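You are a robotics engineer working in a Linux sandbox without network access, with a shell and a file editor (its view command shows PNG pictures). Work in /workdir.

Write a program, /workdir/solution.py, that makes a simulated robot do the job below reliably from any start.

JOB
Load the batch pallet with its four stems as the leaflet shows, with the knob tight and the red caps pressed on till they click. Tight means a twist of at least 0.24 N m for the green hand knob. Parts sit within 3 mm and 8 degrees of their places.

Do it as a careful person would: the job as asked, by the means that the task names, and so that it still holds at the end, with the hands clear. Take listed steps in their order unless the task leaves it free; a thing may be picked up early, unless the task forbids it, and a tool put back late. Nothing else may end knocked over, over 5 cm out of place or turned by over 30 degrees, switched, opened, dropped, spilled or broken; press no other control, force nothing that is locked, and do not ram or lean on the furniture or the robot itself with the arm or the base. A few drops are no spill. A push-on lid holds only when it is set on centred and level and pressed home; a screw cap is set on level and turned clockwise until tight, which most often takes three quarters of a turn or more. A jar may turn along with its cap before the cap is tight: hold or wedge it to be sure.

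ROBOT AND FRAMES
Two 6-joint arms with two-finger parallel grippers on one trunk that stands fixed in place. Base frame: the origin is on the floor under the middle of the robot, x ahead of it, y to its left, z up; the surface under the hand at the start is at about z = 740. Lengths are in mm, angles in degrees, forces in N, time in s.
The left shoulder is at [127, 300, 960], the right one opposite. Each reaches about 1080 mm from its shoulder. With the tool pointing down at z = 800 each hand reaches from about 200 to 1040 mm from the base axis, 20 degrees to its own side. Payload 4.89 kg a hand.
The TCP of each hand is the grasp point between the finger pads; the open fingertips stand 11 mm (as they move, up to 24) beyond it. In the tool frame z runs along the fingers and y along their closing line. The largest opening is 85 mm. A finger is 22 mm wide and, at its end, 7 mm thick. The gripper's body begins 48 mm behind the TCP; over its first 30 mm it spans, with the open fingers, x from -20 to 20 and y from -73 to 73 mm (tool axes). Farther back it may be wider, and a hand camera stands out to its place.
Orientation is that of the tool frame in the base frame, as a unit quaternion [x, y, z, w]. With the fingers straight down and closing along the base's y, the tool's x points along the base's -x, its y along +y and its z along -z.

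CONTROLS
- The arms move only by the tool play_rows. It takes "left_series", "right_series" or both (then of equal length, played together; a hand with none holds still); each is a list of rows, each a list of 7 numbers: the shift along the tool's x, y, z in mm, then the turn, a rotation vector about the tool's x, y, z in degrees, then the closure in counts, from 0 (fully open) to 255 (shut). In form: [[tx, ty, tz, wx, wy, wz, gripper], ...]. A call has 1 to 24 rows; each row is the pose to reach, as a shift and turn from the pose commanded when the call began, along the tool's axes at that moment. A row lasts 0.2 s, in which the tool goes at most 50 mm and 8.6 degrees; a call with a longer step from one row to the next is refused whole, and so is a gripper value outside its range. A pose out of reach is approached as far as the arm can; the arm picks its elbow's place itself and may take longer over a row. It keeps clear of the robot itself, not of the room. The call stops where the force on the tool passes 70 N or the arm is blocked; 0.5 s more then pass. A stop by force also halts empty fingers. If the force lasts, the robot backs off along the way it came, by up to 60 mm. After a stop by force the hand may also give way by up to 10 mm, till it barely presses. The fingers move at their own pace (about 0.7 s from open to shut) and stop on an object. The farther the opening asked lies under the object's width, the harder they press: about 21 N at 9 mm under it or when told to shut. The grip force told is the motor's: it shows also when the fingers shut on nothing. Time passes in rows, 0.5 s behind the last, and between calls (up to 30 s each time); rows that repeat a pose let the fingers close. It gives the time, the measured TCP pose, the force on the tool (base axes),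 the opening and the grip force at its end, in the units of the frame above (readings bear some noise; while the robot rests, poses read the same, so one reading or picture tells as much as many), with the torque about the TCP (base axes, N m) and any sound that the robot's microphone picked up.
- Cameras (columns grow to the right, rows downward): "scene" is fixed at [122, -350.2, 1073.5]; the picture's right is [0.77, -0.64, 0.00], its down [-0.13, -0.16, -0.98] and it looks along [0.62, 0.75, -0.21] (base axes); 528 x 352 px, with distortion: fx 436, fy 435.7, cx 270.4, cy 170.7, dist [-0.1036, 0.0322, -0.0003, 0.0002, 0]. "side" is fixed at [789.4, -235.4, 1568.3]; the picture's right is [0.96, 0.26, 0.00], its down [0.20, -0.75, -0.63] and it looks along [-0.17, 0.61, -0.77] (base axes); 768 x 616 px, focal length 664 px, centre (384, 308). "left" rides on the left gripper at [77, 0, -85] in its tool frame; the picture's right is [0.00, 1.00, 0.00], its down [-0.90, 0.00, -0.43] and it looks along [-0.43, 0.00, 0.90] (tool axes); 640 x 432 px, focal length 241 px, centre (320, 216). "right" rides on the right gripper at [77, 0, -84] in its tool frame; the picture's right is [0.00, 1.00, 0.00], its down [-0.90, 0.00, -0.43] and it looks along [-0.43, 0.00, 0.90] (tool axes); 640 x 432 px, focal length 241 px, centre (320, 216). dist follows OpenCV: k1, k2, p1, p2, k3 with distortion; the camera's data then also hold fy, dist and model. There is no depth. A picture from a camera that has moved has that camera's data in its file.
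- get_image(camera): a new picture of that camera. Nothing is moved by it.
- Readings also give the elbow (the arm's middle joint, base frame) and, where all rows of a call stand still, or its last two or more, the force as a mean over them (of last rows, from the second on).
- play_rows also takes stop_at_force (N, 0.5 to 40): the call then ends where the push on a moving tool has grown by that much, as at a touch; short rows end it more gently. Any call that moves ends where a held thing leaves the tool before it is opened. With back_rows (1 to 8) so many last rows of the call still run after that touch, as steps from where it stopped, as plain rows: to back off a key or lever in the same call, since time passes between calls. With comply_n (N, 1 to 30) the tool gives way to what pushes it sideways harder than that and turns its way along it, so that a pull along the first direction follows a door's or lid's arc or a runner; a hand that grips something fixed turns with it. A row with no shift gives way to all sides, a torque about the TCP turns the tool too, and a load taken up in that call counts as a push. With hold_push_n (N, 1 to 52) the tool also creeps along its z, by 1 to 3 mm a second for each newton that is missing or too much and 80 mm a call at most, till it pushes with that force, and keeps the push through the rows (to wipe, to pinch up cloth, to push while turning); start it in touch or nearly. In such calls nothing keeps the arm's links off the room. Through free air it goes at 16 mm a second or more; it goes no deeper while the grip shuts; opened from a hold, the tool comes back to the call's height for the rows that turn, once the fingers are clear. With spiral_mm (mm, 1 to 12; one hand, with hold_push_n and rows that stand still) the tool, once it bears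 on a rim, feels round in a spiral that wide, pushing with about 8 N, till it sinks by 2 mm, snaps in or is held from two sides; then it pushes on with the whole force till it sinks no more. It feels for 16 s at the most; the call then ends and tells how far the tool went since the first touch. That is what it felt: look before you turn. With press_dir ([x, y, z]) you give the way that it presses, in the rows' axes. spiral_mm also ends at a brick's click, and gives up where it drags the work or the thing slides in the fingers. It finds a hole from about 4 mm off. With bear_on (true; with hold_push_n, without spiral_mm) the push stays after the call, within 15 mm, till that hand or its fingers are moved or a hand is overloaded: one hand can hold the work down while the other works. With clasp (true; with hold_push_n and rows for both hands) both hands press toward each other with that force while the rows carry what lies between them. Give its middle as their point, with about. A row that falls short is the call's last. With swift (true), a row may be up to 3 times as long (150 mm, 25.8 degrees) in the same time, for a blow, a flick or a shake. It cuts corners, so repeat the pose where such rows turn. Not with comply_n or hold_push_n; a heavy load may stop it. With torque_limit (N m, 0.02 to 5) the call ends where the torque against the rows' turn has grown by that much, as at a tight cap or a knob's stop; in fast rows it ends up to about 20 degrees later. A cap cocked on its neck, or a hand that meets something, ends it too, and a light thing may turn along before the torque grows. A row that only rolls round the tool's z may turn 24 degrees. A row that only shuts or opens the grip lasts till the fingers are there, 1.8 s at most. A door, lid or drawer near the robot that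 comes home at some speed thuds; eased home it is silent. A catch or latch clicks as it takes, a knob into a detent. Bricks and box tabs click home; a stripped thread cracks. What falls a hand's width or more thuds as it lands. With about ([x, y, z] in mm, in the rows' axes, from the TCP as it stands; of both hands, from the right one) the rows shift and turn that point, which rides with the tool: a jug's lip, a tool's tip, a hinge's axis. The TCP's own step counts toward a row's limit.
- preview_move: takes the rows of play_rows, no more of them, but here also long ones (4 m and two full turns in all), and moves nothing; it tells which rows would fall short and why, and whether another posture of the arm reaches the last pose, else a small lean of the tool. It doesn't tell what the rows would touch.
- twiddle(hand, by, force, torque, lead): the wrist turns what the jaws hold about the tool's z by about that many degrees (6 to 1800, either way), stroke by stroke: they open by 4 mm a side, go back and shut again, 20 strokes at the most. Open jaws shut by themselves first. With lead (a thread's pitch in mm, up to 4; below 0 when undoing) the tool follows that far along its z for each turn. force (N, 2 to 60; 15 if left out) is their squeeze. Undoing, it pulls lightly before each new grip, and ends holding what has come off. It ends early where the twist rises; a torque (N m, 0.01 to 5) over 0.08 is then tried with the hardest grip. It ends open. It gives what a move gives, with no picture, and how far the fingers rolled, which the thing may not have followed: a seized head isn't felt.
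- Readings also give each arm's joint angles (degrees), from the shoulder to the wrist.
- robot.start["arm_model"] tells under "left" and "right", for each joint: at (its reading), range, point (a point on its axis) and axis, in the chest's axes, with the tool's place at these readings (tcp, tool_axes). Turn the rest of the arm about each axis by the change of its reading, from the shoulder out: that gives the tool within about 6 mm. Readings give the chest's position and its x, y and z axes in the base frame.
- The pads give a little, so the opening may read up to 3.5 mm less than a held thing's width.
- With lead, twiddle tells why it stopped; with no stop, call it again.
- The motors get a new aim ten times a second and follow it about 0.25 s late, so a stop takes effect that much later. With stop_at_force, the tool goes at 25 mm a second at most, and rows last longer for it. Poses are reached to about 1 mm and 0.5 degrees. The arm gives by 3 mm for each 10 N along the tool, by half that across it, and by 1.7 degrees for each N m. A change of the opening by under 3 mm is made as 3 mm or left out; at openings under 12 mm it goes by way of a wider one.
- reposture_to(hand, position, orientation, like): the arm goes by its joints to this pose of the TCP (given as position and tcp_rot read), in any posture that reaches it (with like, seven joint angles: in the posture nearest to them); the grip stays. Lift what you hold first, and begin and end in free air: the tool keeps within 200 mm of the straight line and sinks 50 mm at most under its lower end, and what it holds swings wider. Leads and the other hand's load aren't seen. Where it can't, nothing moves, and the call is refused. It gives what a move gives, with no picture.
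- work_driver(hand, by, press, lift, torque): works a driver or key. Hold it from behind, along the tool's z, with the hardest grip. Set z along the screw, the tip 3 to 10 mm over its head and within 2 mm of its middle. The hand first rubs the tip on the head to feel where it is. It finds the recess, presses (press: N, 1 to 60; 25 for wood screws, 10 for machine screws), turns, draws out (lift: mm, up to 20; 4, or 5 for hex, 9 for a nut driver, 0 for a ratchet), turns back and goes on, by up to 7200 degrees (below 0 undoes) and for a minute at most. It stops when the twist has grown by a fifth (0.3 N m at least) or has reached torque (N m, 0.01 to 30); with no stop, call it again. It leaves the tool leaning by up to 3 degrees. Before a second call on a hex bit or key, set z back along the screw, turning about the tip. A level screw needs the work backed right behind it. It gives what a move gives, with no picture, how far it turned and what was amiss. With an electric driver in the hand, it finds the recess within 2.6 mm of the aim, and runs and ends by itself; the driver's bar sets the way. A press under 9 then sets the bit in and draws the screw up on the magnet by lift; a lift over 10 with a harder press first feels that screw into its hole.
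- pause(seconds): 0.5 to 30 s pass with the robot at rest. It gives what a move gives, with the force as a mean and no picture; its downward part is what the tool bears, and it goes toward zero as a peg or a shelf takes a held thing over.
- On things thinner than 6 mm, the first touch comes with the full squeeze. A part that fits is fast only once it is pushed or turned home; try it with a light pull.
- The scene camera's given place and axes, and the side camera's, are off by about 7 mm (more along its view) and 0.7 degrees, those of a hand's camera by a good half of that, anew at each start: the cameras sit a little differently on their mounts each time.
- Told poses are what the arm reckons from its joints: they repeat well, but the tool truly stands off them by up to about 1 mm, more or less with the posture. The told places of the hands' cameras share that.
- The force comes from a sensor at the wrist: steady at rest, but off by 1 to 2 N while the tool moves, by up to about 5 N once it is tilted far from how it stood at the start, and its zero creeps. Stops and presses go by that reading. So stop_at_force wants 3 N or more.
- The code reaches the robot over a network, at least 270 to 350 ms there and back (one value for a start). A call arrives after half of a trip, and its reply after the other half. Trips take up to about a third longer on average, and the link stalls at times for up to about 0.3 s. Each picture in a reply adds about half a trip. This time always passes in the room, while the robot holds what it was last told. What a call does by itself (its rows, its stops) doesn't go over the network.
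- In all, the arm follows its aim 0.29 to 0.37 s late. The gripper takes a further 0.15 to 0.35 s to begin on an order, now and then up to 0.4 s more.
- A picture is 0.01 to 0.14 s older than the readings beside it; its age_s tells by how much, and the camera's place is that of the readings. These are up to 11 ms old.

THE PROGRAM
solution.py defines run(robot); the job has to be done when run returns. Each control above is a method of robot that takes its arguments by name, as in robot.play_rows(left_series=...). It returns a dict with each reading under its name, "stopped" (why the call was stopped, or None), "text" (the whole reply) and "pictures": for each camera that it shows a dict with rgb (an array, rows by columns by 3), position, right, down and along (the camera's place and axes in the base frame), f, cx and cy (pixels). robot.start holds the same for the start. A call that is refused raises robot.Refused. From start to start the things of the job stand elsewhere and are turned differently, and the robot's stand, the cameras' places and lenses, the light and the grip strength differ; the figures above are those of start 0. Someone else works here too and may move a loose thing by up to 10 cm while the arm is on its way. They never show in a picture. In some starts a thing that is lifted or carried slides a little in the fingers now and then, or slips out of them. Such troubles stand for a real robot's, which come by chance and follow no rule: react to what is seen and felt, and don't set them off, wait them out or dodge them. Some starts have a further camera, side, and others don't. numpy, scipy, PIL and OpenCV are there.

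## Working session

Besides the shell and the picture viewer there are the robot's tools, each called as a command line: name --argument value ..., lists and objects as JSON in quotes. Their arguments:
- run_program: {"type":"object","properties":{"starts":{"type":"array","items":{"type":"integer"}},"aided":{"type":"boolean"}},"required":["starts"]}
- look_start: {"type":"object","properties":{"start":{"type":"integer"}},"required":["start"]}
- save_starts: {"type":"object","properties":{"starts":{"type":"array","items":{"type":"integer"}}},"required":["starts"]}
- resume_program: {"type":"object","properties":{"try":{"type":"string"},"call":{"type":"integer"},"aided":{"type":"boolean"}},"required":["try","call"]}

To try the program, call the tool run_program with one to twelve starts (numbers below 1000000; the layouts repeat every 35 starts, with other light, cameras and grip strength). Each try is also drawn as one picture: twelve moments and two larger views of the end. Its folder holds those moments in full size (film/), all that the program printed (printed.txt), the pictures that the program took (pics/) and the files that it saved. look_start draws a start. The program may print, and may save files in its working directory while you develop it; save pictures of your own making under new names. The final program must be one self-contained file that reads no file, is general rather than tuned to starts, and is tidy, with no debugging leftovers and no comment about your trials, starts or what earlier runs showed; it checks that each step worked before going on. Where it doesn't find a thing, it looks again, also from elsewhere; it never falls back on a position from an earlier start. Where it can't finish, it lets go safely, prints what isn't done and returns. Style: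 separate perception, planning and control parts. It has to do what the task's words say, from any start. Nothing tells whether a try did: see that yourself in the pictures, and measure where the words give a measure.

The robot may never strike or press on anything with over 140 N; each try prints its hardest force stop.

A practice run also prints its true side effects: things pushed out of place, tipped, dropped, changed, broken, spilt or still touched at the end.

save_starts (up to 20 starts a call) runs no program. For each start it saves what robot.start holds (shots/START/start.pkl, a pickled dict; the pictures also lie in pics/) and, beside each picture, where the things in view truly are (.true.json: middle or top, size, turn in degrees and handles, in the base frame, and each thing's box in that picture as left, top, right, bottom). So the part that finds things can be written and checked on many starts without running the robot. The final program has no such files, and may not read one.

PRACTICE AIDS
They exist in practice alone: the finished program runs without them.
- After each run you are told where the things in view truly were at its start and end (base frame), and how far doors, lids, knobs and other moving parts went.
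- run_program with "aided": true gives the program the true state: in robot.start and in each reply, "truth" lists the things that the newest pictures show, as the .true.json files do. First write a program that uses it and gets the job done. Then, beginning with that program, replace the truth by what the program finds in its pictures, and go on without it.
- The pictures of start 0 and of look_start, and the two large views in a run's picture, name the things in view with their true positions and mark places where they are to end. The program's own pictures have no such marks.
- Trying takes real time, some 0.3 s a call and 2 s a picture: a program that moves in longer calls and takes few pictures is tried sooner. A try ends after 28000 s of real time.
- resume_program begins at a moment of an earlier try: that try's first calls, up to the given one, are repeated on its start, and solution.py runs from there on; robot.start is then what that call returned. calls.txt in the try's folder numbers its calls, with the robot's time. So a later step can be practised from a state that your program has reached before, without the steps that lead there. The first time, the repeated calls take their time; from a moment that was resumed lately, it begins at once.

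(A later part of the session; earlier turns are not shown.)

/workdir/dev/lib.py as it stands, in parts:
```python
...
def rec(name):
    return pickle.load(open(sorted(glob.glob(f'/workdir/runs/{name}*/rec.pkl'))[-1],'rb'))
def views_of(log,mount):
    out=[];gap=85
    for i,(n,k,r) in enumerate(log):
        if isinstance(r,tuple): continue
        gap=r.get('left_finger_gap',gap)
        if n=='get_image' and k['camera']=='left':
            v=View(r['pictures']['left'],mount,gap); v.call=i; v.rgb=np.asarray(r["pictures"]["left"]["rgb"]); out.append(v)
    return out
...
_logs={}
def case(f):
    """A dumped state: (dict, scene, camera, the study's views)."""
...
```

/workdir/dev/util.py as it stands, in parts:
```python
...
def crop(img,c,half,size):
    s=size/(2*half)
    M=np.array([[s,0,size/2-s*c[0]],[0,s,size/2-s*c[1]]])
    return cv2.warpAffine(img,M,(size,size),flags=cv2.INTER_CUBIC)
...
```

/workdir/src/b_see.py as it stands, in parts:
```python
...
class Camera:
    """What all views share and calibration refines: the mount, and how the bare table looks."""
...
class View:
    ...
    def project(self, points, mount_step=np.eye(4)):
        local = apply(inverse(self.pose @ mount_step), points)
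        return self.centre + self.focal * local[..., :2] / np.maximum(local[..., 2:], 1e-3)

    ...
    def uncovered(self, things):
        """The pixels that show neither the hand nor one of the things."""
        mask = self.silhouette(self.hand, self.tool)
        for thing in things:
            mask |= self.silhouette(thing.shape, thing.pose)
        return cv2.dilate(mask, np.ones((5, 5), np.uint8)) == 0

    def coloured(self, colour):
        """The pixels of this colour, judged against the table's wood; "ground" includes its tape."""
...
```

```bash
cd /workdir; cat src/b2_find.py; cat dev/lib.py
```

```text
# =================================================================================================
# Perception: the scene, and finding things in it
# =================================================================================================

STATION_EDGE = -150.0  # to the right of this lies the neighbour's work


class Floor:
    """Where the table is bare, and where something unknown covers it."""

    CLUTTER = 28.0  # the height allowed for trays and the like
    RAMP = 1.9  # the slope allowed for what closes off the table at the back: leaflet and wall

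    def __init__(self, views=(), table=0.0, things=()):
        self.bare, self.covered = np.zeros((2, *MAP_SHAPE), bool)
        for view in views:
            uncovered, ground = view.uncovered(things), view.coloured("ground")
            inner = cv2.erode(np.uint8(ground), np.ones((3, 3), np.uint8)) > 0
            bare = np.uint8(view.on_map(uncovered & inner, table))
            self.bare |= cv2.morphologyEx(bare, cv2.MORPH_OPEN, round_brush(4)) > 0
            self.covered |= view.on_map(uncovered & ~ground, table) > 0
        self.open, self.heights = self.layout()

    def mark(self, points, table):
        """Notes that something unknown may reach up to these points."""
        np.maximum.at(self.heights, cells(points), points[:, 2] - table)

    def layout(self):
        """Two maps: the open part of the table, and the heights that unknown things may have."""
        solid = cv2.morphologyEx(np.uint8(self.covered & ~self.bare), cv2.MORPH_OPEN, round_brush(4))
        _, labels, stats, _ = cv2.connectedComponentsWithStats(np.uint8(self.bare))
        wood = self.bare & (stats[labels, cv2.CC_STAT_AREA] > 0.2 * self.bare.sum())
        before, behind = np.cumsum(wood, axis=0) == 0, np.cumsum(wood[::-1], axis=0)[::-1] == 0
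        far = np.cumsum(wood, axis=0) > 0.5 * wood.sum(axis=0)
        _, labels = cv2.connectedComponents(solid * (far | behind))
        backdrop = np.isin(labels, labels[behind & (solid > 0)])
        depth = np.cumsum(np.cumsum(backdrop, axis=0) > 0, axis=0) * CELL
        top = cv2.erode(np.uint8(~before & (depth == 0)), round_brush(6)) > 0
        return top, np.float32(np.maximum(self.CLUTTER * solid, np.minimum(self.RAMP * depth, 400)))


class Scene:
    """All that is known of the workplace."""

    def __init__(self):
        self.table = 740.5
        self.floor = Floor()
        self.shelf = None  # the corner of the shelf that stands to the left of the arm
        self.pallet = None
        self.seats = leaflet_seats()
        self.loose = []

    @property
    def assembly(self):
        """The pallet and the parts that are in their seats."""
        return [thing for thing in [self.pallet] + [seat.part for seat in self.seats] if thing]

    @property
    def things(self):
        return self.assembly + self.loose

    def pose_of(self, seat):
        """Where the seat's part belongs: on the part that it goes on, as that was seen to sit."""
        pose = self.pallet.pose @ seat.pose
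        if seat.base:
            base = seat.base.part
            point = apply(base.pose, (0, 0, seat.pose[2, 3] - seat.base.pose[2, 3]))
            pose = placed(*point[:2], pose[2, 3], base.yaw)
        return pose

    def missing(self):
        """The kinds of which fewer parts are known than the seats need, with the shortfall."""
        return Counter(seat.kind for seat in self.seats) - Counter(thing.kind for thing in self.things)

    def crowds(self, thing):
        """Tells whether the thing would take up room that a known one has."""
        skin = apply(thing.pose, thing.shape.skin)
        return any(np.mean(other.shape.depth(apply(inverse(other.pose), skin)) > -1) > 0.3
                   for other in self.things if other is not thing)

    def shelf_distance(self, points):
        if self.shelf is None:
            return np.full(len(points), np.inf)
        return np.hypot(np.maximum(points[:, 0] - self.shelf[0], 0),
                        np.maximum(self.shelf[1] - points[:, 1], 0))


def find_shelf(views):
    """The near corner of the shelf's upright, or None.

    Each face of the upright has a row of slots, and only on the row's true vertical line do the
    views agree about their pattern.
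    """
    xs, ys, zs = np.arange(-20, 420, 2.0), np.arange(500, 800, 2.0), np.arange(640, 960, 4.0)
    agreement = np.zeros((len(xs), len(ys)), np.float32)
    brightness = [np.ascontiguousarray(view.tint[..., 2]) for view in views]
    for index, x in enumerate(xs):
        points = np.stack(np.broadcast_arrays(x, ys[:, None], zs), axis=-1)
        patterns = []
        for view, image in zip(views, brightness):
            line = cv2.remap(image, np.float32(view.project(points)), None, cv2.INTER_LINEAR,
                             borderValue=np.nan)
            pattern = line[:, 4:-4] - (line[:, :-8] + line[:, 8:]) / 2
            patterns.append(np.clip(np.nan_to_num(pattern), -0.5, 0.5))
        agreement[index] = np.min([np.mean(a * b, axis=1) for a, b in combinations(patterns, 2)], axis=0)
    agreement = cv2.dilate(agreement, np.ones((3, 3), np.uint8))
    both_rows = agreement[:-10, :-10] + agreement[10:, 10:]
    row, column = np.unravel_index(cv2.blur(both_rows, (3, 3)).argmax(), both_rows.shape)
    dbg('shelf', both_rows.max(), agreement[row, column], agreement[row + 10, column + 10])
    return np.array([xs[row + 10], ys[column]]) if both_rows.max() > 0.1 else None


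def wood_tint(views, table):
    """How the bare table looks: the commonest tint of its middle."""
    grid = np.array(list(product(range(450, 760, 5), range(0, 800, 5), [table])))
    tints = []
    for view in views:
        pixels = view.project(grid)
        columns, rows = np.int32(pixels[view.framed(pixels)].T)
        tints.append(view.tint[rows, columns][view.uncovered(())[rows, columns]])
    return np.median(np.vstack(tints), axis=0)


def votes(views, masks, z, things):
    """For each cell of the map at height z, the share of the views whose mask shows there."""
    uncovered = [view.uncovered(things) for view in views]
    shown = sum(view.on_map(free, z) for view, free in zip(views, uncovered))
    hits = sum(view.on_map(mask & free, z) for view, mask, free in zip(views, masks, uncovered))
    return hits / np.maximum(shown, min(2, len(views)))


def standing_out(share, radius, surround):
    """By how much the map's mean within the radius exceeds that in the ring round it."""
    outer, inner = np.float32(round_brush(surround)), np.float32(round_brush(radius))
    inner = np.pad(inner, (len(outer) - len(inner)) // 2)
    return cv2.filter2D(share, -1, inner / inner.sum() - (outer - inner) / (outer - inner).sum())


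def nearest_views(views, point, count=4):
    showing = [view for view in views if view.shows(np.array([point]))[0]]
    return sorted(showing, key=lambda view: np.linalg.norm(view.eye - point))[:count]


def find_pallet(views, table):
    """The pallet, turned as its peg hole tells, or None."""
    solid = votes(views, [~view.coloured("ground") for view in views], table + PALLET_TOP, ())
    roundness = standing_out(solid, PALLET_RADIUS - 1, PALLET_RADIUS + 25)
    centre = MAP_ORIGIN + CELL * np.array(np.unravel_index(roundness.argmax(), MAP_SHAPE))
    views = nearest_views(views, (*centre, table + PALLET_TOP), 3)
    if roundness.max() < 0.55 or not views:
        return None
    poses = [placed(*centre, table, yaw) for yaw in range(0, 90, 5)]
    pallet, match = seek(PALLET, poses, shifts_within(12), views, reaches=(6, 4, 2.5, 1.5))
    dbg('pallet', roundness.max(), match)
    return pallet


def calibrate(pallet, close, overview):
    """Fits the camera's mount together with the pallet, and tells whether that worked."""
    camera = close[0].camera if close else None
    if len(close) < 2:
        return False
    match = fit([pallet], close + nearest_views(overview, pallet.middle, 6), (), (5, 5, 0, 0, 0, 10),
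                reaches=(9, 7, 5, 3, 2, 1.5), mount_spread=(6, 6, 6, 1, 1, 1))
    turn_to_peg_hole(pallet, close)
    dbg('calib', match, as_step(inverse(CAMERA_MOUNT) @ camera.mount), pallet.pose[:3, 3], pallet.yaw)
    if match.share < 0.65:
        camera.mount = CAMERA_MOUNT
    return match.share >= 0.65


def turn_to_peg_hole(pallet, views):
    """Of the four quarter turns that suit the pockets, takes the one with a dark spot at the hole."""
    def darkness(pose):
        return sum(view.darkness(pose @ PEG_HOLE, 2.5, 6.5) or 0 for view in views)

    dbg('hole', np.array([darkness(pallet.pose @ turn(z=yaw)) for yaw in range(0, 360, 90)]))
    pallet.pose = max((pallet.pose @ turn(z=yaw) for yaw in range(0, 360, 90)), key=darkness)


def turn_to_open_end(cap, views):
    """Turns a fitted cap end for end if its open end, which looks dark, is the other one."""
    def darkness(pose):
        shades = [view.darkness(pose @ ON_HEAD, 4.0, 7.3) for view in views]
        dbg('   open end', np.array([shade for shade in shades if shade is not None]))
        return sum(shade - 0.6 for shade in shades if shade is not None)

    cap.pose = max((cap.pose, cap.pose @ turned_about(CAP.shape.middle, ON_HEAD)), key=darkness)


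def likely_spots(kind, views, scene):
    """Points on the table or the pallet where the kind's colour stands out, the best first."""
    masks = [view.coloured(kind.colour) for view in views]
    narrow, wide = np.sort(np.ptp(kind.shape.skin[:, :2], axis=0)) / 2
    deck = cv2.circle(np.zeros(MAP_SHAPE, np.uint8), np.int32(cells(scene.pallet.middle)[::-1]),
                      round(PALLET_RADIUS / CELL), 1, -1) > 0
    spots = []
    alike = [thing for thing in scene.things[1:] if thing.kind.colour == kind.colour]
    for level, region, known in ((scene.table, scene.floor.open & ~deck, scene.things),
                                 (scene.table + PALLET_TOP, deck, alike),
                                 (scene.table + 2 * PALLET_TOP, deck, alike)):
        share = votes(views, masks, level + 8, known)
        tape = cv2.morphologyEx(share, cv2.MORPH_OPEN, np.ones((round(170 / CELL), 1), np.uint8))
        score = standing_out(share - tape, narrow, wide + 14)
        peaks = region & (score > 0.2) & (score == cv2.dilate(score, round_brush(wide + 8)))
        spots += [(score[tuple(index)], np.r_[MAP_ORIGIN + CELL * index, level])
                  for index in np.argwhere(peaks)]
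    return [spot for _, spot in sorted(spots, key=lambda item: -item[0]) if spot[1] > STATION_EDGE]


def rest_poses(kind, tumbles, point):
    """Poses of a part that rests at the point in one of these ways, at every yaw that matters."""
    poses = []
    for tumble in tumbles:
        on_axis = abs(tumble[2, 2]) > 0.9
        period = 360 if not on_axis else 180 if kind.oblong else 1
        poses += [resting(kind, turn(z=yaw) @ tumble, point) for yaw in range(0, period, 12)]
    return poses


def identify(kind, spot, views, others, reach):
    """The part of this kind that best explains the views about the spot, and its Match."""
    upright, tumbled = [np.eye(4)], list(kind.tumbles)
    results = [seek(kind, rest_poses(kind, upright, spot), shifts_within(reach), views, others)]
    if results[0][1].share > 0.8:
        tumbled, spot = [t for t in tumbled if t is ON_HEAD], np.r_[results[0][0].middle[:2], spot[2]]
    else:
        reach = max(reach, 0.85 * kind.shape.radius)
    for tumble in tumbled:
        results.append(seek(kind, rest_poses(kind, [tumble], spot), shifts_within(reach), views,
                            others, tries=3))
    return best_of(results)


def any_poses(kind, point):
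    """Poses with the part's middle at the point, turned every way in steps that suit its size."""
    step = np.degrees(6.0 / kind.shape.radius)
    rolls = np.arange(0, 180, 45 if kind is STEM else 15) if kind.oblong else [0]
    return [shift(*point) @ turn(z=yaw) @ turn(y=tilt) @ turn(z=roll) @ shift(*-kind.shape.middle)
            for tilt in spaced(0, 180, step)
            for yaw in spaced(0, 360, step / max(np.sin(np.radians(tilt)), 0.01))[1:] for roll in rolls]


def identify_closely(kind, point, views, scene):
    """Like identify, but from close views and for a part that may also lean or lie on others."""
    others = scene.things
    on_deck = apart(point, scene.pallet.middle) < PALLET_RADIUS
    spot, reach = np.r_[point[:2], scene.table + PALLET_TOP * on_deck], 6 + 0.4 * kind.shape.radius
    found, match = best_of(seek(kind, rest_poses(kind, [tumble], spot), shifts_within(reach), views,
                                others, tries=10) for tumble in (np.eye(4), *kind.tumbles))
    freed = Thing(kind, found.pose)
    fit([freed], views, others, ANYHOW)
    skin = kind.shape.skin
    settled = np.linalg.norm(apply(freed.pose, skin) - apply(found.pose, skin), axis=1).max() < 2.5
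    dbg('   rests', kind.name, found.middle, tilt_of(found.pose), match, settled)
    if not settled or match.share < 0.68:
        leaning = seek(kind, any_poses(kind, point), shifts_within(reach, reach / 7, np.eye(3)), views,
                       tries=20, spread=ANYHOW)[0]
        better = fit([leaning], views, others, ANYHOW)
        dbg('   leans', kind.name, leaning.middle, tilt_of(leaning.pose), better)
        if better.share > match.share + 0.06:
            found, match = leaning, better
    if kind is CAP:
        turn_to_open_end(found, views)
    return found, match


def distinctness(thing, views, others):
    """By how much more of the thing's silhouette has its colour than of a band round it."""
    inside, around = [], []
    for view in views:
        body, free = view.silhouette(thing.shape, thing.pose), view.uncovered(others)
        distance = cv2.distanceTransform(1 - body, cv2.DIST_L2, 3)
        distance *= np.linalg.norm(thing.middle - view.eye) / view.focal
        coloured = view.coloured(thing.kind.colour)
        inside += list(coloured[free & (body > 0)])
        around += list(coloured[free & (distance > 3) & (distance < 12)])
    return np.mean(inside + [0]) - np.mean(around + [0])


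def evidence(thing, match, views, others):
    """How strongly the edges and the colour together speak for a fitted part."""
    alike = [other for other in others[1:] if other.kind.colour == thing.kind.colour]
    return match.share + distinctness(thing, views, alike) / 2


def is_there(thing, match, views, others, allowance=0.0):
    if match.count < 25 or match.share < 0.5:
        return False
    dbg('   evidence', thing.kind.name, thing.middle, tilt_of(thing.pose), match, evidence(thing, match, views, others))
    return evidence(thing, match, views, others) + allowance > thing.kind.proof


def find_parts(scene, views):
    """Adds the missing parts that the views show for sure; returns kinds and points in doubt."""
    doubts = []
    for kind in sorted(scene.missing(), key=lambda kind: (kind is STEM, -kind.shape.radius)):
        unsure = []
        for spot in likely_spots(kind, views, scene)[:10 + 4 * scene.missing()[kind]]:
            near = nearest_views(views, spot + 10 * UP)
            if near and scene.missing()[kind]:
                thing, match = identify(kind, spot, near, scene.things, 10)
                if is_there(thing, match, near, scene.things) and not scene.crowds(thing):
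                    scene.loose.append(thing)
                else:
                    unsure.append((evidence(thing, match, near, scene.things), thing.middle))
        unsure.sort(key=lambda doubt: -doubt[0])
        doubts += [(kind, point) for _, point in unsure[:1 + 2 * scene.missing()[kind]]]
    return doubts
import sys; sys.path.insert(0,'/workdir/dev')
from util import *
for _f in ('a_base','b_see','b2_find','b3_track','c_plan','d_control'): exec(compile(open(f'/workdir/src/{_f}.py').read(),f'/workdir/src/{_f}.py','exec'))
def dbg(*a): print(*[np.round(x, 2) if isinstance(x, (np.ndarray, float)) else x for x in a])
import glob
def rec(name):
    return pickle.load(open(sorted(glob.glob(f'/workdir/runs/{name}*/rec.pkl'))[-1],'rb'))
def views_of(log,mount):
    out=[];gap=85
    for i,(n,k,r) in enumerate(log):
        if isinstance(r,tuple): continue
        gap=r.get('left_finger_gap',gap)
        if n=='get_image' and k['camera']=='left':
            v=View(r['pictures']['left'],mount,gap); v.call=i; v.rgb=np.asarray(r["pictures"]["left"]["rgb"]); out.append(v)
    return out
def draw(v,things,others=(),size=400,full=False,pad=1.2):
    uv=np.vstack([v.outline([t],others)[1] for t in things]) if things else np.zeros((0,2))
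    img=v.rgb
    if full or not len(uv):
        im=img.copy()
        for q in uv: im[int(round(q[1])),int(round(q[0]))]=(0,255,255)
        return im
    c=(uv.max(0)+uv.min(0))/2; half=(uv.max(0)-uv.min(0)).max()/2*pad+3
    im=crop(img,c,half,size).copy()
    for q in (uv-c)*size/2/half+size/2: cv2.circle(im,(int(q[0]*16),int(q[1]*16)),14,(0,255,255),-1,cv2.LINE_AA,4)
    return im
def replay(name, upto, job='/workdir/src/e_job.py', src=None):
    """Runs the run's own solution.py offline up to a call; returns its globals and the Job."""
    class Stop(BaseException): pass
    log=rec(name); G={'OFFLINE':True}
    code=open(src or sorted(glob.glob(f'/workdir/runs/{name}*/solution.py'))[-1]).read().split('# ---- development harness')[0]
    exec(compile(code,'solution','exec'),G); G['dbg']=lambda *a:None
    class R:
        start=log[0][2]; i=0
        class Refused(Exception): pass
        def __getattr__(s,n):
            def call(**k):
                R.i+=1
                if R.i>upto: raise Stop
                assert log[R.i][0]==n,(R.i,n,log[R.i][0])
                if isinstance(log[R.i][2],tuple): raise R.Refused(log[R.i][2][1])
                return log[R.i][2]
            return call
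    J=G['Job'](R())
    try: J.work()
    except Stop: pass
    return G,J,log
def state(J):
    """The job's state rebuilt from the current sources."""
    kinds={k.name:k for k in (PALLET,NEST,STEM,DISC,WASHER,KNOB,CAP,PEG)}
    sc=Scene(); old=J.scene; m={id(t):Thing(kinds[t.kind.name],t.pose) for t in old.things}
    sc.pallet=m[id(old.pallet)]; sc.loose=[m[id(t)] for t in old.loose]; sc.shelf=old.shelf
    sc.floor.__dict__.update(old.floor.__dict__)
    for a,b in zip(sc.seats,old.seats): a.part=m[id(b.part)] if b.part else None; a.done=b.done
    cam=Camera(); cam.mount=J.hand.camera.mount; cam.wood=J.hand.camera.wood
    return sc,cam,(m[id(J.load)] if J.load else None)
KINDS={k.name:k for k in (PALLET,NEST,STEM,DISC,WASHER,KNOB,CAP,PEG)}
_logs={}
def case(f):
    """A dumped state: (dict, scene, camera, the study's views)."""
    import os,zlib
    D=pickle.load(open(f,'rb')); d=os.path.dirname(f)
    if d not in _logs: _logs.clear(); _logs[d]=pickle.load(open(d+'/rec.pkl','rb'))
    log=_logs[d]; cam=Camera(); cam.mount=D['mount']; cam.wood=D['wood']
    sc=Scene(); sc.pallet=Thing(PALLET,D['pallet']); sc.shelf=D['shelf']; sc.loose=[Thing(KINDS[n],p) for n,p in D['loose']]
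    for s,(p,done) in zip(sc.seats,D['seats']): s.part=None if p is None else Thing(s.kind,p); s.done=done
    sc.floor.__dict__.update(pickle.loads(zlib.decompress(open(d+'/floor.z','rb').read())))
    first=D.get('first',D['call']); views=views_of(log[first-1:D['call']+1],cam)
    for v in views: v.call+=first-1
    D['start']=log[0][2]; D['name']=d[-11:]+f"@{D['call']}"
    return D,sc,cam,[v for v in views if v.call>=first]
def cases(pat,kind=None):
    for f in sorted(glob.glob(f'/workdir/runs/{pat}*/state_*_study.pkl')):
        if kind is None or pickle.load(open(f,'rb'))['kind']==kind: yield case(f)
```

```bash
cd /workdir; cat src/b_see.py src/b3_track.py
```

```text
# =================================================================================================
# Perception: the hand camera's views, and fitting the shapes to their edges
# =================================================================================================

CLEAR_EDGE = 0.08  # contrast per pixel, relative to the brightness around, of a trusted edge
DIRECTIONS = 8  # edge directions that a search tells apart

# How far a fit may shift and turn a thing, along and about three axes.
ON_TABLE = (5.0, 5.0, 0.0, 0.0, 0.0, 20.0)
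ANYHOW = (5.0, 5.0, 5.0, 15.0, 15.0, 20.0)

# The map of the table: its first cell, the width of a cell and the number of cells along x and y.
MAP_ORIGIN, CELL, MAP_SHAPE = np.array([100.0, -350.0]), 2.0, (576, 726)


def cells(points):
    """The map's indices for these points."""
    index = np.rint((np.asarray(points)[..., :2] - MAP_ORIGIN) / CELL).astype(np.int32)
    return tuple(np.moveaxis(np.clip(index, 0, np.subtract(MAP_SHAPE, 1, dtype=np.int32)), -1, 0))


def round_brush(radius):
    steps = np.arange(-(radius // CELL), radius // CELL + 1) * CELL
    return np.uint8(np.hypot(*np.meshgrid(steps, steps)) <= radius + CELL / 2)


class Camera:
    """What all views share and calibration refines: the mount, and how the bare table looks."""

    def __init__(self):
        self.mount = CAMERA_MOUNT.copy()
        self.wood = np.zeros(3)


class View:
    """One picture of the hand camera, with the pose of the tool when it was taken."""

    def __init__(self, picture, camera, gap):
        told = shift(*picture["position"])
        axes = np.column_stack([picture["right"], picture["down"], picture["along"]])
        told[:3, :3] = Rotation.from_matrix(axes).as_matrix()
        self.tool, self.camera = told @ inverse(CAMERA_MOUNT), camera
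        self.hand = hand_shape(round(gap))
        self.focal, self.centre = picture["f"], np.array([picture["cx"], picture["cy"]]) - 0.5
        rgb = np.asarray(picture["rgb"], np.float32)
        if "dist" in picture:
            lens = np.array([[self.focal, 0, self.centre[0]], [0, picture["fy"], self.centre[1]],
                             [0, 0, 1]])
            rgb = cv2.undistort(rgb, lens, np.asarray(picture["dist"]), None, self.matrix)
        self.size = np.array(rgb.shape[1::-1])
        red, green, blue = np.moveaxis(cv2.GaussianBlur(rgb, (0, 0), 0.6), -1, 0)
        self.opponent = np.dstack([(red + green + blue) / 3, 1.3 * (red - green),
                                   1.3 * (blue - (red + green) / 2)])
        red, green, blue = np.log(np.array([red, green, blue]) + 6)
        self.tint = np.dstack([red - green, blue - green, (red + green + blue) / 3])

    @property
    def matrix(self):
        return np.array([[self.focal, 0, self.centre[0]], [0, self.focal, self.centre[1]], [0, 0, 1]])

    @property
    def pose(self):
        return self.tool @ self.camera.mount

    @property
    def eye(self):
        return self.pose[:3, 3]

    def project(self, points, mount_step=np.eye(4)):
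        local = apply(inverse(self.pose @ mount_step), points)
        return self.centre + self.focal * local[..., :2] / np.maximum(local[..., 2:], 1e-3)

    def framed(self, pixels, margin=4):
        return np.all((pixels > margin) & (pixels < self.size - 1 - margin), axis=-1)

    def shows(self, points, others=()):
        """Tells which points lie in the picture with neither the hand nor the others in front."""
        seen = self.framed(self.project(points))
        for shape, pose in [(self.hand, self.tool)] + [(thing.shape, thing.pose) for thing in others]:
            back = inverse(pose)
            seen[seen] = ~shape.hides(apply(back, points[seen]), apply(back, self.eye), -0.8)
        return seen

    def silhouette(self, shape, pose):
        mask = np.zeros(self.size[::-1], np.uint8)
        for solid in shape.solids:
            points = apply(pose, solid)
            points = points[(points - self.eye) @ self.pose[:3, 2] > 10]
            if len(points):
                cv2.fillConvexPoly(mask, cv2.convexHull(np.int32(self.project(points) + 0.5)), 1)
        return mask

    def uncovered(self, things):
        """The pixels that show neither the hand nor one of the things."""
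        mask = self.silhouette(self.hand, self.tool)
        for thing in things:
            mask |= self.silhouette(thing.shape, thing.pose)
        return cv2.dilate(mask, np.ones((5, 5), np.uint8)) == 0

    def coloured(self, colour):
        """The pixels of this colour, judged against the table's wood; "ground" includes its tape."""
        redder, bluer, lighter = np.moveaxis(self.tint - np.float32(self.camera.wood), -1, 0)
        neutral = (abs(redder + 0.16) < 0.11) & (abs(bluer - 0.26) < 0.14)
        return {"ground": (abs(redder + 0.01) < 0.11) & (bluer < 0.11),
                "grey": neutral & (lighter > -0.85),
                "black": neutral & (lighter < -0.6),
                "blue": (redder < -0.27) & (bluer > 0.46),
                "green": (redder < -0.38) & (bluer < 0.33),
                "red": redder > 0.38,
                "yellow": (abs(redder) < 0.22) & (bluer < -0.2)}[colour]

    def darkness(self, pose, inner, outer):
        """How much darker a disc at the pose looks than a ring round it; None if it shows badly."""
        eye = apply(inverse(pose), self.eye)
        if eye[2] < 0.6 * np.linalg.norm(eye) or not self.shows(pose[None, :3, 3])[0]:
            return None
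        shades = [np.median(cv2.remap(self.tint, np.float32([self.project(apply(pose, ring(radius, 0, 2)[0]))]),
                                      None, cv2.INTER_LINEAR, borderMode=cv2.BORDER_REPLICATE)[0, :, 2])
                  for radius in (0.4 * inner, inner, outer)]
        return shades[2] - (shades[0] + shades[1]) / 2

    def on_map(self, image, z):
        """The image as it falls on the map at height z; zero where it is seen only at a graze."""
        plane = np.array([[0, CELL, MAP_ORIGIN[0]], [CELL, 0, MAP_ORIGIN[1]], [0, 0, z], [0, 0, 1]])
        mapped = cv2.warpPerspective(np.float32(image), self.matrix @ inverse(self.pose)[:3] @ plane,
                                     MAP_SHAPE[::-1], flags=cv2.INTER_NEAREST | cv2.WARP_INVERSE_MAP)
        row, column = (self.eye[:2] - MAP_ORIGIN) / CELL
        reach = 2 * (self.eye[2] - z) / CELL
        return mapped * cv2.circle(np.zeros(MAP_SHAPE, np.uint8), (int(column), int(row)),
                                   int(reach), 1, -1)

    def outline(self, things, others=(), spacing=2.5):
        """The visible edge points of the things, their pixels and the edges' normals there."""
        points, tangents = [], []
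        for thing in things:
            scale = np.linalg.norm(thing.middle - self.eye) / self.focal
            spots, ways = thing.shape.edges(apply(inverse(thing.pose), self.eye), spacing * scale)
            spots = apply(thing.pose, spots)
            seen = self.shows(spots, [other for other in {*others, *things} if other is not thing])
            points.append(spots[seen])
            tangents.append(ways[seen] @ thing.pose[:3, :3].T)
        points = np.vstack(points)
        pixels = self.project(points)
        along = self.project(points + 0.1 * np.vstack(tangents)) - pixels
        along /= np.maximum(np.linalg.norm(along, axis=1), 1e-9)[:, None]
        return points, pixels, along[:, ::-1] * (-1, 1)

    def contrast(self, pixels, normals, offsets):
        """The contrast across the edges, at evenly spaced offsets (pixels) along their normals."""
        step = offsets[1] - offsets[0]
        half = max(1, round(0.5 / step))
        stations = offsets[0] + step * np.arange(-half, len(offsets) + half)
        line = pixels[:, None] + stations[:, None] * normals[:, None]
        sideways = 0.8 * normals[:, None, ::-1] * (-1, 1)
        profile = sum(cv2.remap(self.opponent, (line + k * sideways).astype(np.float32), None,
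                                cv2.INTER_CUBIC, borderMode=cv2.BORDER_REPLICATE)
                      for k in (-1, 0, 1)) / 3
        change = np.linalg.norm(profile[:, 2 * half:] - profile[:, :-2 * half], axis=-1)
        return change / (2 * half * step) / (profile[..., 0].mean(axis=1, keepdims=True) + 30)

    def nearest_edges(self, pixels, normals, reach):
        """For each pixel the way along its normal to the likeliest edge, and that edge's weight."""
        offsets = np.arange(-reach - 0.5, reach + 0.6, 0.25)
        contrast = self.contrast(pixels, normals, offsets)
        before, here, after = contrast[:, :-2], contrast[:, 1:-1], contrast[:, 2:]
        merit = ((here >= before) & (here > after)) * here
        merit *= np.exp(-1.5 * (offsets[1:-1] / reach) ** 2)
        best = np.arange(len(pixels)), merit.argmax(axis=1)
        bend = np.minimum(before[best] - 2 * here[best] + after[best], -1e-9)
        offset = offsets[1:-1][best[1]] + 0.125 * np.clip((before[best] - after[best]) / bend, -2, 2)
        return offset, np.minimum(here[best] / CLEAR_EDGE, 1) ** 2 * (merit[best] > 0)

    @cached_property
    def edge_maps(self):
        """For each direction, how surely an edge with that normal runs by each pixel (0 to 255)."""
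        dx, dy = (cv2.Sobel(self.opponent, cv2.CV_32F, *order, scale=1 / 8) for order in ((1, 0), (0, 1)))
        xx, xy, yy = (np.sum(a * b, axis=-1) for a, b in ((dx, dx), (dx, dy), (dy, dy)))
        clear = (CLEAR_EDGE * (self.opponent[..., 0] + 30)) ** 2
        maps = []
        for angle in np.arange(DIRECTIONS, dtype=np.float32) * np.pi / DIRECTIONS:
            across = np.cos(angle) ** 2 * xx + np.sin(2 * angle) * xy + np.sin(angle) ** 2 * yy
            sure = np.minimum(across / clear, 1) * (across / (xx + yy + 1e-6)) ** 3
            maps.append(0.6 * cv2.dilate(sure, np.ones((3, 3), np.uint8)) + 0.4 * sure)
        return np.uint8(255 * np.clip(maps, 0, 1))

    def matches(self, things, others, shifts):
        """For each shift of the things, how many of their edge points meet edges, and of how many."""
        points, _, normals = self.outline(things, others, spacing=3.5)
        direction = np.rint(np.arctan2(normals[:, 1], normals[:, 0]) / np.pi * DIRECTIONS)
        lens = self.matrix @ inverse(self.pose)[:3]
        u, v, w = (np.float32(points @ row[:3] + row[3])[:, None] + np.float32(shifts @ row[:3])
                   for row in lens)
        column = np.clip(u / w + 0.5, 0, self.size[0] - 1).astype(int)
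        row = np.clip(v / w + 0.5, 0, self.size[1] - 1).astype(int)
        met = self.edge_maps[direction.astype(int)[:, None] % DIRECTIONS, row, column]
        return met.sum(axis=0) / 255, len(points)


@dataclass
class Match:
    """How well a shape agrees with the views: the share of its edge points found, of so many."""
    share: float = 0.0
    count: int = 0

    @property
    def merit(self):
        return self.count * (self.share - 0.55)


def agreement(thing, view, others):
    """The share of the thing's edge points that the view shows just where they should be."""
    _, pixels, normals = view.outline([thing], others)
    if not len(pixels):
        return 0.0
    offset, weight = view.nearest_edges(pixels, normals, 1.5)
    return float(np.mean(weight * (abs(offset) < 0.9)))


def fit(things, views, others=(), spread=ON_TABLE, pivot=None, reaches=(4, 2.5, 1.5),
        mount_spread=(0.0,) * 6):
    """Moves the things, as one body, onto the edges in the views and returns their Match.

    spread tells how far they may shift along and turn about the axes of the pivot, which else
    lies level in their middle; reaches tells how many pixels off an edge may lie in each round.
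    With a mount_spread the camera's mount is fitted too.
    """
    spread = np.r_[spread, mount_spread]
    free = np.flatnonzero(spread)
    nudges = 1e-2 * np.eye(12)[free]
    pivot = shift(*things[0].middle) if pivot is None else pivot
    camera, first_mount = views[0].camera, views[0].camera.mount
    first_poses, total, match = [thing.pose for thing in things], np.zeros(12), Match()
    for reach in reaches:
        slopes, offsets, weights = [], [], []
        for view in views:
            points, pixels, normals = view.outline(things, others)
            if len(points) < 8:
                continue
            offset, weight = view.nearest_edges(pixels, normals, reach)
            moved = [view.project(apply(pivot @ from_step(nudge[:6]) @ inverse(pivot), points),
                                  from_step(nudge[6:])) for nudge in nudges]
            slopes.append(np.sum((np.array(moved) - pixels) * normals, axis=-1).T / 1e-2)
            offsets.append(offset)
            weights.append(weight)
        if not slopes:
            return Match()
        slopes, offsets, weights = map(np.concatenate, (slopes, offsets, weights))
        step, prior = np.zeros(len(free)), 1 / spread[free] ** 2
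        for softness in (reach, reach / 2, reach / 3, reach / 4, reach / 4):
            trust = weights / (1 + ((offsets - slopes @ step) / softness) ** 2)
            step = np.linalg.solve(slopes.T @ (slopes * trust[:, None]) + np.diag(prior),
                                   slopes.T @ (trust * offsets) - prior * total[free])
        total[free] += step
        for thing, pose in zip(things, first_poses):
            thing.pose = pivot @ from_step(total[:6]) @ inverse(pivot) @ pose
        camera.mount = first_mount @ from_step(total[6:])
        match = Match(float(np.mean(weights * (abs(offsets - slopes @ step) < 0.9))), len(offsets))
    return match


def seek(kind, poses, shifts, views, others=(), tries=4, **fitting):
    """Tries each pose at each shift, fits the likeliest few, and returns the best Thing and Match."""
    guesses = []
    for pose in poses:
        met, count = zip(*(view.matches([Thing(kind, pose)], others, shifts) for view in views))
        met = np.sum(met, axis=0)
        guesses.append((met.max() - 0.5 * sum(count), shift(*shifts[met.argmax()]) @ pose))
    guesses.sort(key=lambda guess: -guess[0])
    things = [Thing(kind, pose) for _, pose in guesses[:tries]]
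    return best_of((thing, fit([thing], views, others, **fitting)) for thing in things)


def best_of(results):
    """Of several fitted things, each with its Match, the one that explains most."""
    return max(results, key=lambda result: result[1].merit if result[1].count else -np.inf)


def shifts_within(radius, step=2.0, axes=np.eye(3)[:2]):
    """A grid of shifts along the axes that fills a circle or a ball."""
    steps = np.arange(-(radius // step), radius // step + 1) * step
    grid = np.array(list(product(steps, repeat=len(axes))))
    return grid[np.linalg.norm(grid, axis=1) <= radius] @ axes


# =================================================================================================
# Perception: keeping track of what has been found
# =================================================================================================

def drop_vanished(scene, view, held):
    """Forgets the loose parts that the view should show but doesn't; returns where they were."""
    gone = []
    for thing in scene.loose:
        if thing is not held and np.linalg.norm(thing.middle - view.eye) < 380:
            others = [other for other in scene.things if other is not thing]
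            match = fit([Thing(thing.kind, thing.pose)], [view], others, reaches=(3, 1.5))
            if match.count > 25 and match.share < 0.35:
                dbg('   vanished', thing.kind.name, thing.middle, match)
                gone.append(thing)
    scene.loose = [thing for thing in scene.loose if thing not in gone]
    return [thing.middle for thing in gone]


def track_assembly(scene, views, reaches=(5, 3, 2, 1.5)):
    """Fits the pallet with all that is on it, and tells whether it is still about where it was."""
    things = scene.assembly
    level = shift(z=scene.table - scene.pallet.pose[2, 3])
    copies = [Thing(thing.kind, level @ thing.pose) for thing in things]
    match = fit(copies, views, scene.loose, (3, 3, 0.4, 0, 0, 3), reaches=reaches)
    dbg('   assembly', match, as_step(inverse(things[0].pose) @ copies[0].pose))
    if match.share < 0.55:
        return False
    for thing, copy in zip(things, copies):
        thing.pose = copy.pose
    return True


def refind_assembly(scene, views):
    """Finds the pallet anew, with all that is on it, and tells whether it was found."""
    pallet = find_pallet(views, scene.table)
    if pallet is None:
        return False
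    turn_to_peg_hole(pallet, nearest_views(views, pallet.middle))
    move = pallet.pose @ inverse(scene.pallet.pose)
    for thing in scene.assembly:
        thing.pose = move @ thing.pose
    return track_assembly(scene, nearest_views(views, pallet.middle))


def track_part(scene, part, views):
    """Fits a loose part anew, also a little way off, and tells whether it was found."""
    others = [thing for thing in scene.things if thing is not part]
    height = apply(part.pose, part.shape.skin)[:, 2].min()
    spread = ON_TABLE if height < scene.table + 3 else ANYHOW
    found, match = seek(part.kind, [part.pose], shifts_within(4), views, others, spread=spread)
    dbg('   part', part.kind.name, match, as_step(inverse(part.pose) @ found.pose))
    if not is_there(found, match, views, others, 0.1):
        if tilt_of(part.pose) > 10:
            return False
        found, match = identify(part.kind, np.r_[part.middle[:2], height], views, others, 20)
        if not is_there(found, match, views, others):
            return False
    part.pose = found.pose
    return True


def pose_in_hand(scene, part, held, view, lifted):
    """The part's pose in the tool frame as the view shows it, or None if it isn't there.

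    On the table its height is known. Once lifted it can slide down and swing between the pads,
    but one view leaves that vague, so the pose is changed only for one that fits clearly better.
    """
    others = [thing for thing in scene.things if thing is not part]
    pads = shift(z=fingertip(20) - 6) @ turn(y=np.degrees(np.arctan2(held[0, 2], held[2, 2])))
    pivot = view.tool @ pads
    down = pivot[2, [0, 2]] ** 2
    across, along = (0.2 + 2.5 * down) if lifted else (2.0 - 1.7 * down)
    fitting = {"spread": (across, 0.3, along, 0, 5 if lifted else 1.5, 3), "pivot": pivot}
    found = Thing(part.kind, view.tool @ held)
    before = agreement(found, view, others)
    match = fit([found], [view], others, **fitting)
    dbg('   in hand', before, match, as_step(inverse(pivot) @ found.pose @ inverse(held) @ pads))
    if lifted and before > max(match.share - 0.1, 0.55):
        return held
    if lifted and match.share < 0.65:
        poses = [pivot @ turn(y=swing) @ inverse(pads) @ held for swing in range(-30, 31, 5)]
        slides = shifts_within(12, 1.0, pivot[:3, [0, 2]].T)
        slid, better = seek(part.kind, poses, slides, [view], others, **fitting)
        dbg('   slid', better, as_step(inverse(pivot) @ slid.pose @ inverse(held) @ pads))
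        if better.share > match.share + 0.15 and better.count > 0.6 * match.count:
            found, match = slid, better
    return inverse(view.tool) @ found.pose if match.share > 0.5 else None


def offset_from_seat(scene, seat, pose):
    """How far a part at this pose is from its seat: in mm, and in degrees."""
    local = inverse(scene.pose_of(seat)) @ pose
    twist = abs(wrapped(bearing(local[:3, 0]), 180)) if seat.kind.oblong else 0
    return (np.linalg.norm(apply(local, seat.kind.shape.middle) - seat.kind.shape.middle),
            max(tilt_of(local), twist))


def sits_right(scene, seat, views):
    """Fits the seat's part and tells whether it sits in its place; None where too little shows."""
    part = seat.part
    found = Thing(part.kind, part.pose)
    others = [thing for thing in scene.things if thing is not part]
    match = fit([found], views, others, (1, 1, 2, 1.5, 1.5, 3), reaches=(3, 2, 1.5))
    distance, angle = offset_from_seat(scene, seat, found.pose)
    dbg('   sits', part.kind.name, match, as_step(inverse(scene.pose_of(seat)) @ found.pose), distance, angle)
    if match.count < 25:
        return None
    if match.share < 0.5 or distance > 2.6 or angle > 6:
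        return False
    part.pose = placed(*found.pose[:2, 3], scene.pose_of(seat)[2, 3], found.yaw)
    return True
```

```bash
cd /workdir; grep -n "\[251\]\|\[313\]" runs/025_start26/log.txt | cut -c1-160; cat > dev/t_26.py <<'E'
exec(open('/workdir/dev/lib.py').read())
D,sc,cam,views=case('/workdir/runs/025_start26/state_0251_study.pkl')
ims=[]
for v in views:
    c=v.project(np.array([[600,305,755.]]))[0]
    ims.append(crop(v.rgb,c,90,400))
D,sc,cam,views=case('/workdir/runs/025_start28/state_0535_study.pkl')
log=_logs['/workdir/runs/025_start28']
vs=views_of(log[:615],cam)
ims2=[]
for v in [vs[-1],vs[-2]]+[v for v in vs if 500<v.call<=506][-2:]:
    c=v.project(np.array([[480,340,775.]]))[0]
    ims2.append(crop(v.rgb,c,150,400))
cv2.imwrite('/workdir/dev/a.png',np.vstack([np.hstack(ims),np.hstack(ims2)])[...,::-1])
E
python3 dev/t_26.py; sed -n '/^\[506\]/,/^\[535\]/p' runs/025_start28/log.txt | cut -c1-150 | head -30;  sed -n '/^\[590\]/,/^\[616\]/p' runs/025_start28/log.txt | cut -c1-150 | tail -22
```

```text
141:[251]    rests cap [590.3 304.5 748.7] 0.00 0.63/268 True
142:[251]    leans cap [590.4 304.4 749.0] 2.3 0.65/268
143:[251]    open end []
144:[251]    open end [-0.27 -0.28 0.37 0.56]
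145:[251]    evidence cap [590.3 304.5 748.7] 0.00 0.63/268 0.90
146:[251] STUDY cap [590.8 304.3 748.7] none truth [ cap 590.0 305.0 749.0 2 -129.0] 3.7
170:[313]    rests cap [590.2 304.2 748.7] 0.00 0.64/268 True
171:[313]    leans cap [590.2 304.2 749.0] 1.66 0.66/267
172:[313]    open end []
173:[313]    open end [-0.24 -0.26 0.33 0.57]
174:[313]    evidence cap [590.2 304.2 748.7] 0.00 0.64/268 0.91
175:[313] STUDY cap [591.0 304.2 748.7] none truth [ cap 590.0 305.0 749.0 2 -129.0] 3.1
[506]    rests washer [473.8 371.6 766.1] 0.00 0.93/149 True
[506]    evidence washer [473.8 371.6 766.1] 0.00 0.93/149 1.16
[506] STUDY washer [474.0 371.4 766.1] got [473.8 371.6 766.1] 0.00 0.00 truth [sher 474.0 372.0 766.0 0 -64.0] 1.85
[506] loose [('cap', [477.0, 648.0, 749.0], 0), ('washer', [474.0, 372.0, 766.0], 0)]
[506] drag washer [473.8 371.6 766.1] [[462.6 368.0 794.0] [0.00 [0.00 -0.00]] [-28.3 28.3 0.00]]
[509] TROUBLE the part slipped out of the fingers
[518]    assembly 0.78/2470 [-0.17 -0.01 -0.08 0.00 0.00 0.06]
[518]    sits nest 0.92/91 [0.39 0.31 0.05 -0.14 0.18 0.06] 0.55 0.23
[518]    sits nest 0.85/91 [-0.10 0.40 -0.98 -0.06 0.48 178.3] 1.09 1.65
[518]    sits nest 0.94/94 [-0.26 0.46 -1.24 -0.09 0.26 -1.83] 1.35 1.84
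[518]    sits nest 0.88/78 [-0.19 0.01 -0.68 -0.04 0.65 -178.9] 0.70 1.10
[518]    sits stem 0.32/226 [0.10 0.38 -1.95 0.04 -1.01 0.14] 2.1 1.01
[518]    sits stem 0.80/232 [-0.26 -0.40 0.08 -0.44 0.15 0.96] 0.20 0.96
[518]    sits stem 0.82/218 [0.24 -0.06 -0.11 0.63 0.19 -178.8] 0.18 1.15
[518]    sits stem 0.88/232 [-0.50 0.12 -0.09 0.04 0.44 -179.3] 0.53 0.69
[518]    sits disc 0.78/537 [-0.27 -0.15 -0.19 0.76 0.29 -65.2] 0.46 0.77
[525]    evidence stem [426.8 327.8 769.8] 89.0 0.54/44 0.51
[525]    evidence stem [427.1 328.4 769.8] 89.0 0.56/44 0.53
[535]    rests stem [401.6 385.2 747.8] 89.0 0.31/243 False
[768]    in hand 0.51 0.65/126 [0.00 -0.35 0.62 -0.00 2.1 1.16]
[768]    slid 0.66/128 [0.95 -0.35 -0.85 0.00 2.5 1.07]
[771] corner [1 -1] 14.6 [0.0, -0.8, 1.0]
[772] height 16.5
[773] TROUBLE the stem didn't go into its seat
[780]    assembly 0.82/2036 [0.10 -0.18 -0.21 0.00 0.00 0.01]
[780]    sits nest 0.97/116 [0.07 0.33 -0.64 -0.13 0.00 0.25] 0.73 0.25
[780]    sits nest 0.76/90 [-0.11 0.70 -0.55 0.37 0.41 178.6] 0.93 1.43
[780]    sits nest 0.91/92 [0.01 0.62 -0.87 -0.08 0.30 -2.1] 1.08 2.1
[780]    sits nest 0.89/62 [-0.14 -0.21 -0.61 -0.14 0.68 -179.8] 0.69 0.44
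[780]    sits stem 0.78/231 [-0.43 -0.49 -0.17 -0.52 0.21 1.21] 0.35 1.21
[780]    sits stem 0.84/181 [0.19 -0.07 -0.16 0.45 0.07 -178.8] 0.20 1.21
[780]    sits stem 0.86/161 [-0.53 0.20 0.13 -0.01 0.41 -179.3] 0.54 0.67
[780]    sits disc 0.73/486 [-0.56 -0.07 0.08 0.82 0.58 -65.2] 0.61 0.95
[780] set down [460.0 140.1 740.3] 0.00
[782]    in hand 0.41 0.53/138 [0.00 0.33 0.29 -0.00 -0.21 -5.9]
[782]    slid 0.74/126 [7.2 0.14 -9.2 0.43 8.7 -4.9]
[785] down at -7.2
[798]    rests stem [456.4 139.6 780.4] 0.00 0.82/737 True
[798]    evidence stem [456.4 139.6 780.4] 0.00 0.82/737 0.99
[798] STUDY stem [460.2 140.3 773.2] got [456.4 139.6 780.4] 0.00 0.00 truth [stem 456.0 140.0 780.0 0 22.0] 5.4
[799] cpu 306.6
```

View /workdir/dev/a.png

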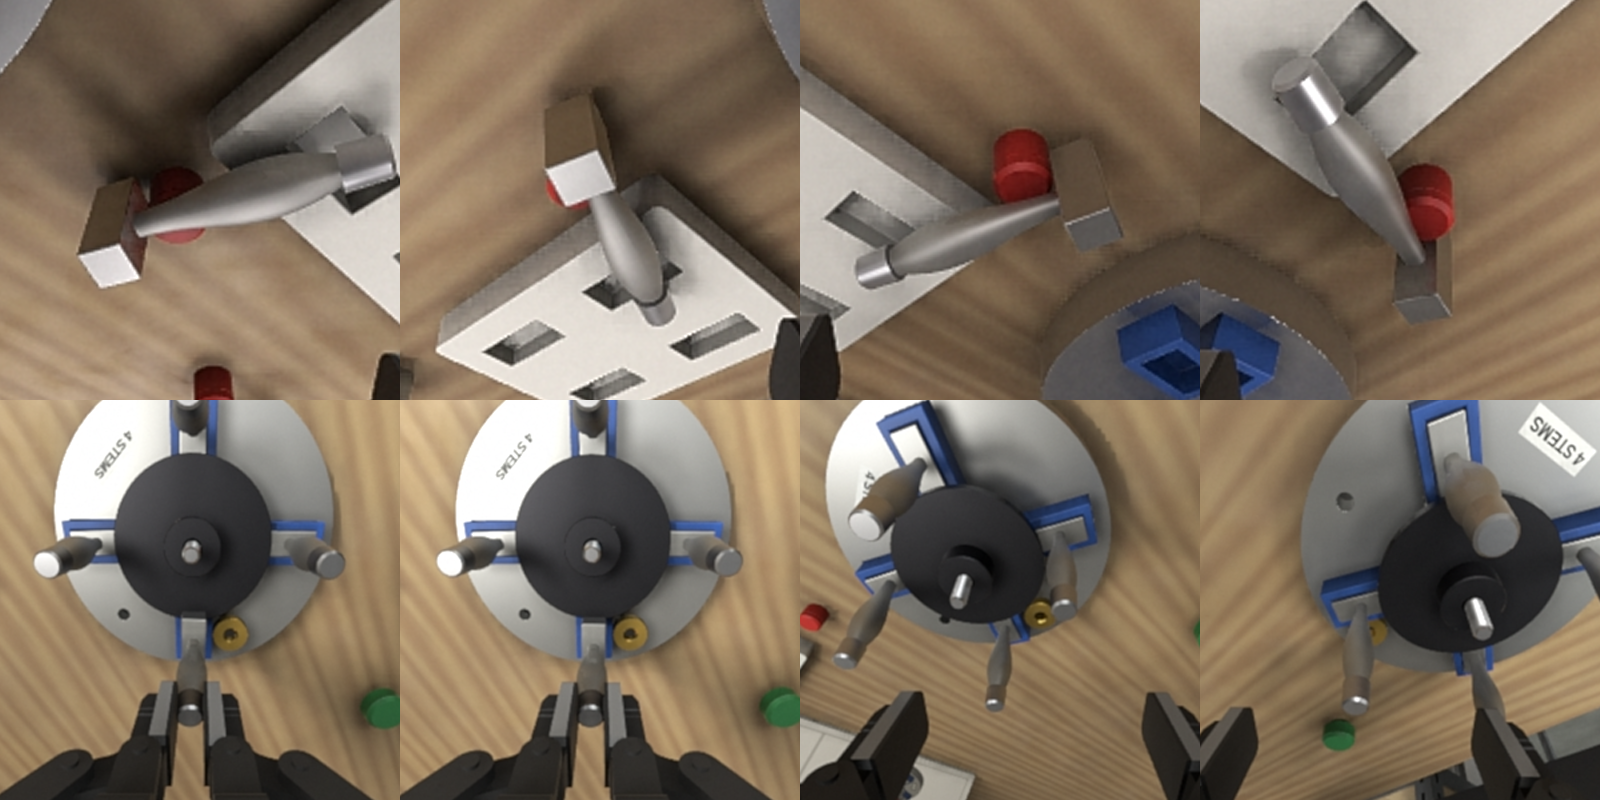

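```bash
cd /workdir; cat dev/ed.py; cat > dev/t_28.py <<'E'
exec(open('/workdir/dev/lib.py').read())
log=rec('025_start28')
for i in range(505,511):
    n,k,r=log[i]; print(i,n,np.round(r['left_position']),r['left_finger_gap'],r.get('stopped'))
log=rec('025_start26'); cam=Camera()
P=[(i,np.array(r['pictures']['left']['position']),np.array(r['pictures']['left']['along'])) for i,(n,k,r) in enumerate(log) if n=='get_image']
first=[p for p in P if p[0]<45]
for i,p,a in P:
    if i>45:
        for j,q,b in first:
            if np.linalg.norm(p-q)<5 and np.linalg.norm(a-b)<.02: print(i,j,np.round(p-q,2),np.round(np.degrees(np.linalg.norm(a-b)),2))
print([p[0] for p in first])
E
python3 dev/t_28.py
```

```text
A,B,F,T,P,C,J=[f'/workdir/src/{n}.py' for n in ('a_base','b_see','b2_find','b3_track','c_plan','d_control','e_job')]
def sub(f,a,b):
    s=open(f).read(); assert s.count(a)==1,(f,s.count(a),a); open(f,'w').write(s.replace(a,b))
def between(f,a,b,new):
    s=open(f).read(); i=s.index(a); j=s.index(b,i) if b else len(s); open(f,'w').write(s[:i]+new+s[j:])
505 play_rows [491. 355. 862.] 85.2 NoneTraceback (most recent call last):
  File "/workdir/dev/t_28.py", line 4, in <module>
    n,k,r=log[i]; print(i,n,np.round(r['left_position']),r['left_finger_gap'],r.get('stopped'))
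                                     ~^^^^^^^^^^^^^^^^^
KeyError: 'left_position'
```

```bash
cd /workdir; sed -i "s/n,k,r=log\[i\]; print(i,n,np.round(r\['left_position'\]),r\['left_finger_gap'\],r.get('stopped'))/n,k,r=log[i]; print(i,n,r.get('left_position'),r.get('left_finger_gap'),r.get('stopped'))/" dev/t_28.py; python3 dev/t_28.py
```

```text
505 play_rows [490.7, 354.7, 861.5] 85.2 None
506 get_image None None None
507 play_rows [490.7, 355.0, 861.6] 11.6 None
508 play_rows [465.8, 367.0, 896.5] 11.2 None
509 play_rows [462.3, 368.8, 808.8] 0.0 stopped in row 5 (left hand): the held thing left the tool; the commanded pose is now the measured one
510 play_rows [461.9, 368.6, 809.0] 10.0 None
416 9 [ 0.6  0.5 -0.8] 0.05
418 11 [-0.6  0.2 -0.2] 0.06
420 13 [-0.4  0.1 -0.4] 0.15
422 15 [-1.2  0.6  0. ] 0.06
424 17 [0.3 0.1 0.8] 0.05
426 19 [ 1.6 -0.6  0.1] 0.2
428 21 [ 1.4 -0.6 -0.7] 0.17
430 23 [-2.2 -0.2 -0.3] 0.27
432 25 [ 0.6 -1.2 -0.1] 0.28
434 27 [ 0.  -0.6 -0.6] 0.26
436 29 [ 1.4  0.5 -1.2] 0.27
438 31 [ 1.3  0.5 -0.5] 0.29
[3, 5, 7, 9, 11, 13, 15, 17, 19, 21, 23, 25, 27, 29, 31, 33, 35, 37, 41]
```

```bash
cd /workdir; cat > dev/t_chg.py <<'E'
exec(open('/workdir/dev/lib.py').read())
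D,sc,cam,_=case('/workdir/runs/025_start26/state_0413_study.pkl')
log=_logs['/workdir/runs/025_start26']
vs={v.call:v for v in views_of(log[:440],cam)}
old=[vs[i] for i in range(9,32,2)]; new=[vs[i] for i in range(416,439,2)]
ims=[]
k=np.ones((5,5),np.uint8)
for a,b in zip(old,new):
    ta,tb=cv2.blur(a.tint,(3,3)),cv2.blur(b.tint,(3,3))
    d=np.maximum(tb-cv2.dilate(ta,k),cv2.erode(ta,k)-tb).max(axis=-1)
    ch=d>0.06
    im=b.rgb.copy(); im[ch]=(255,0,255); im[ch&b.coloured('grey')&b.uncovered(sc.things)]=(0,255,0)
    ims.append(im)
cv2.imwrite('/workdir/dev/a.png',np.vstack([np.hstack([ims[i] for i in (1,2,6)]),np.hstack([ims[i] for i in (7,9,10)])])[...,::-1])
E
python3 dev/t_chg.py
```

```text
(no output)
```

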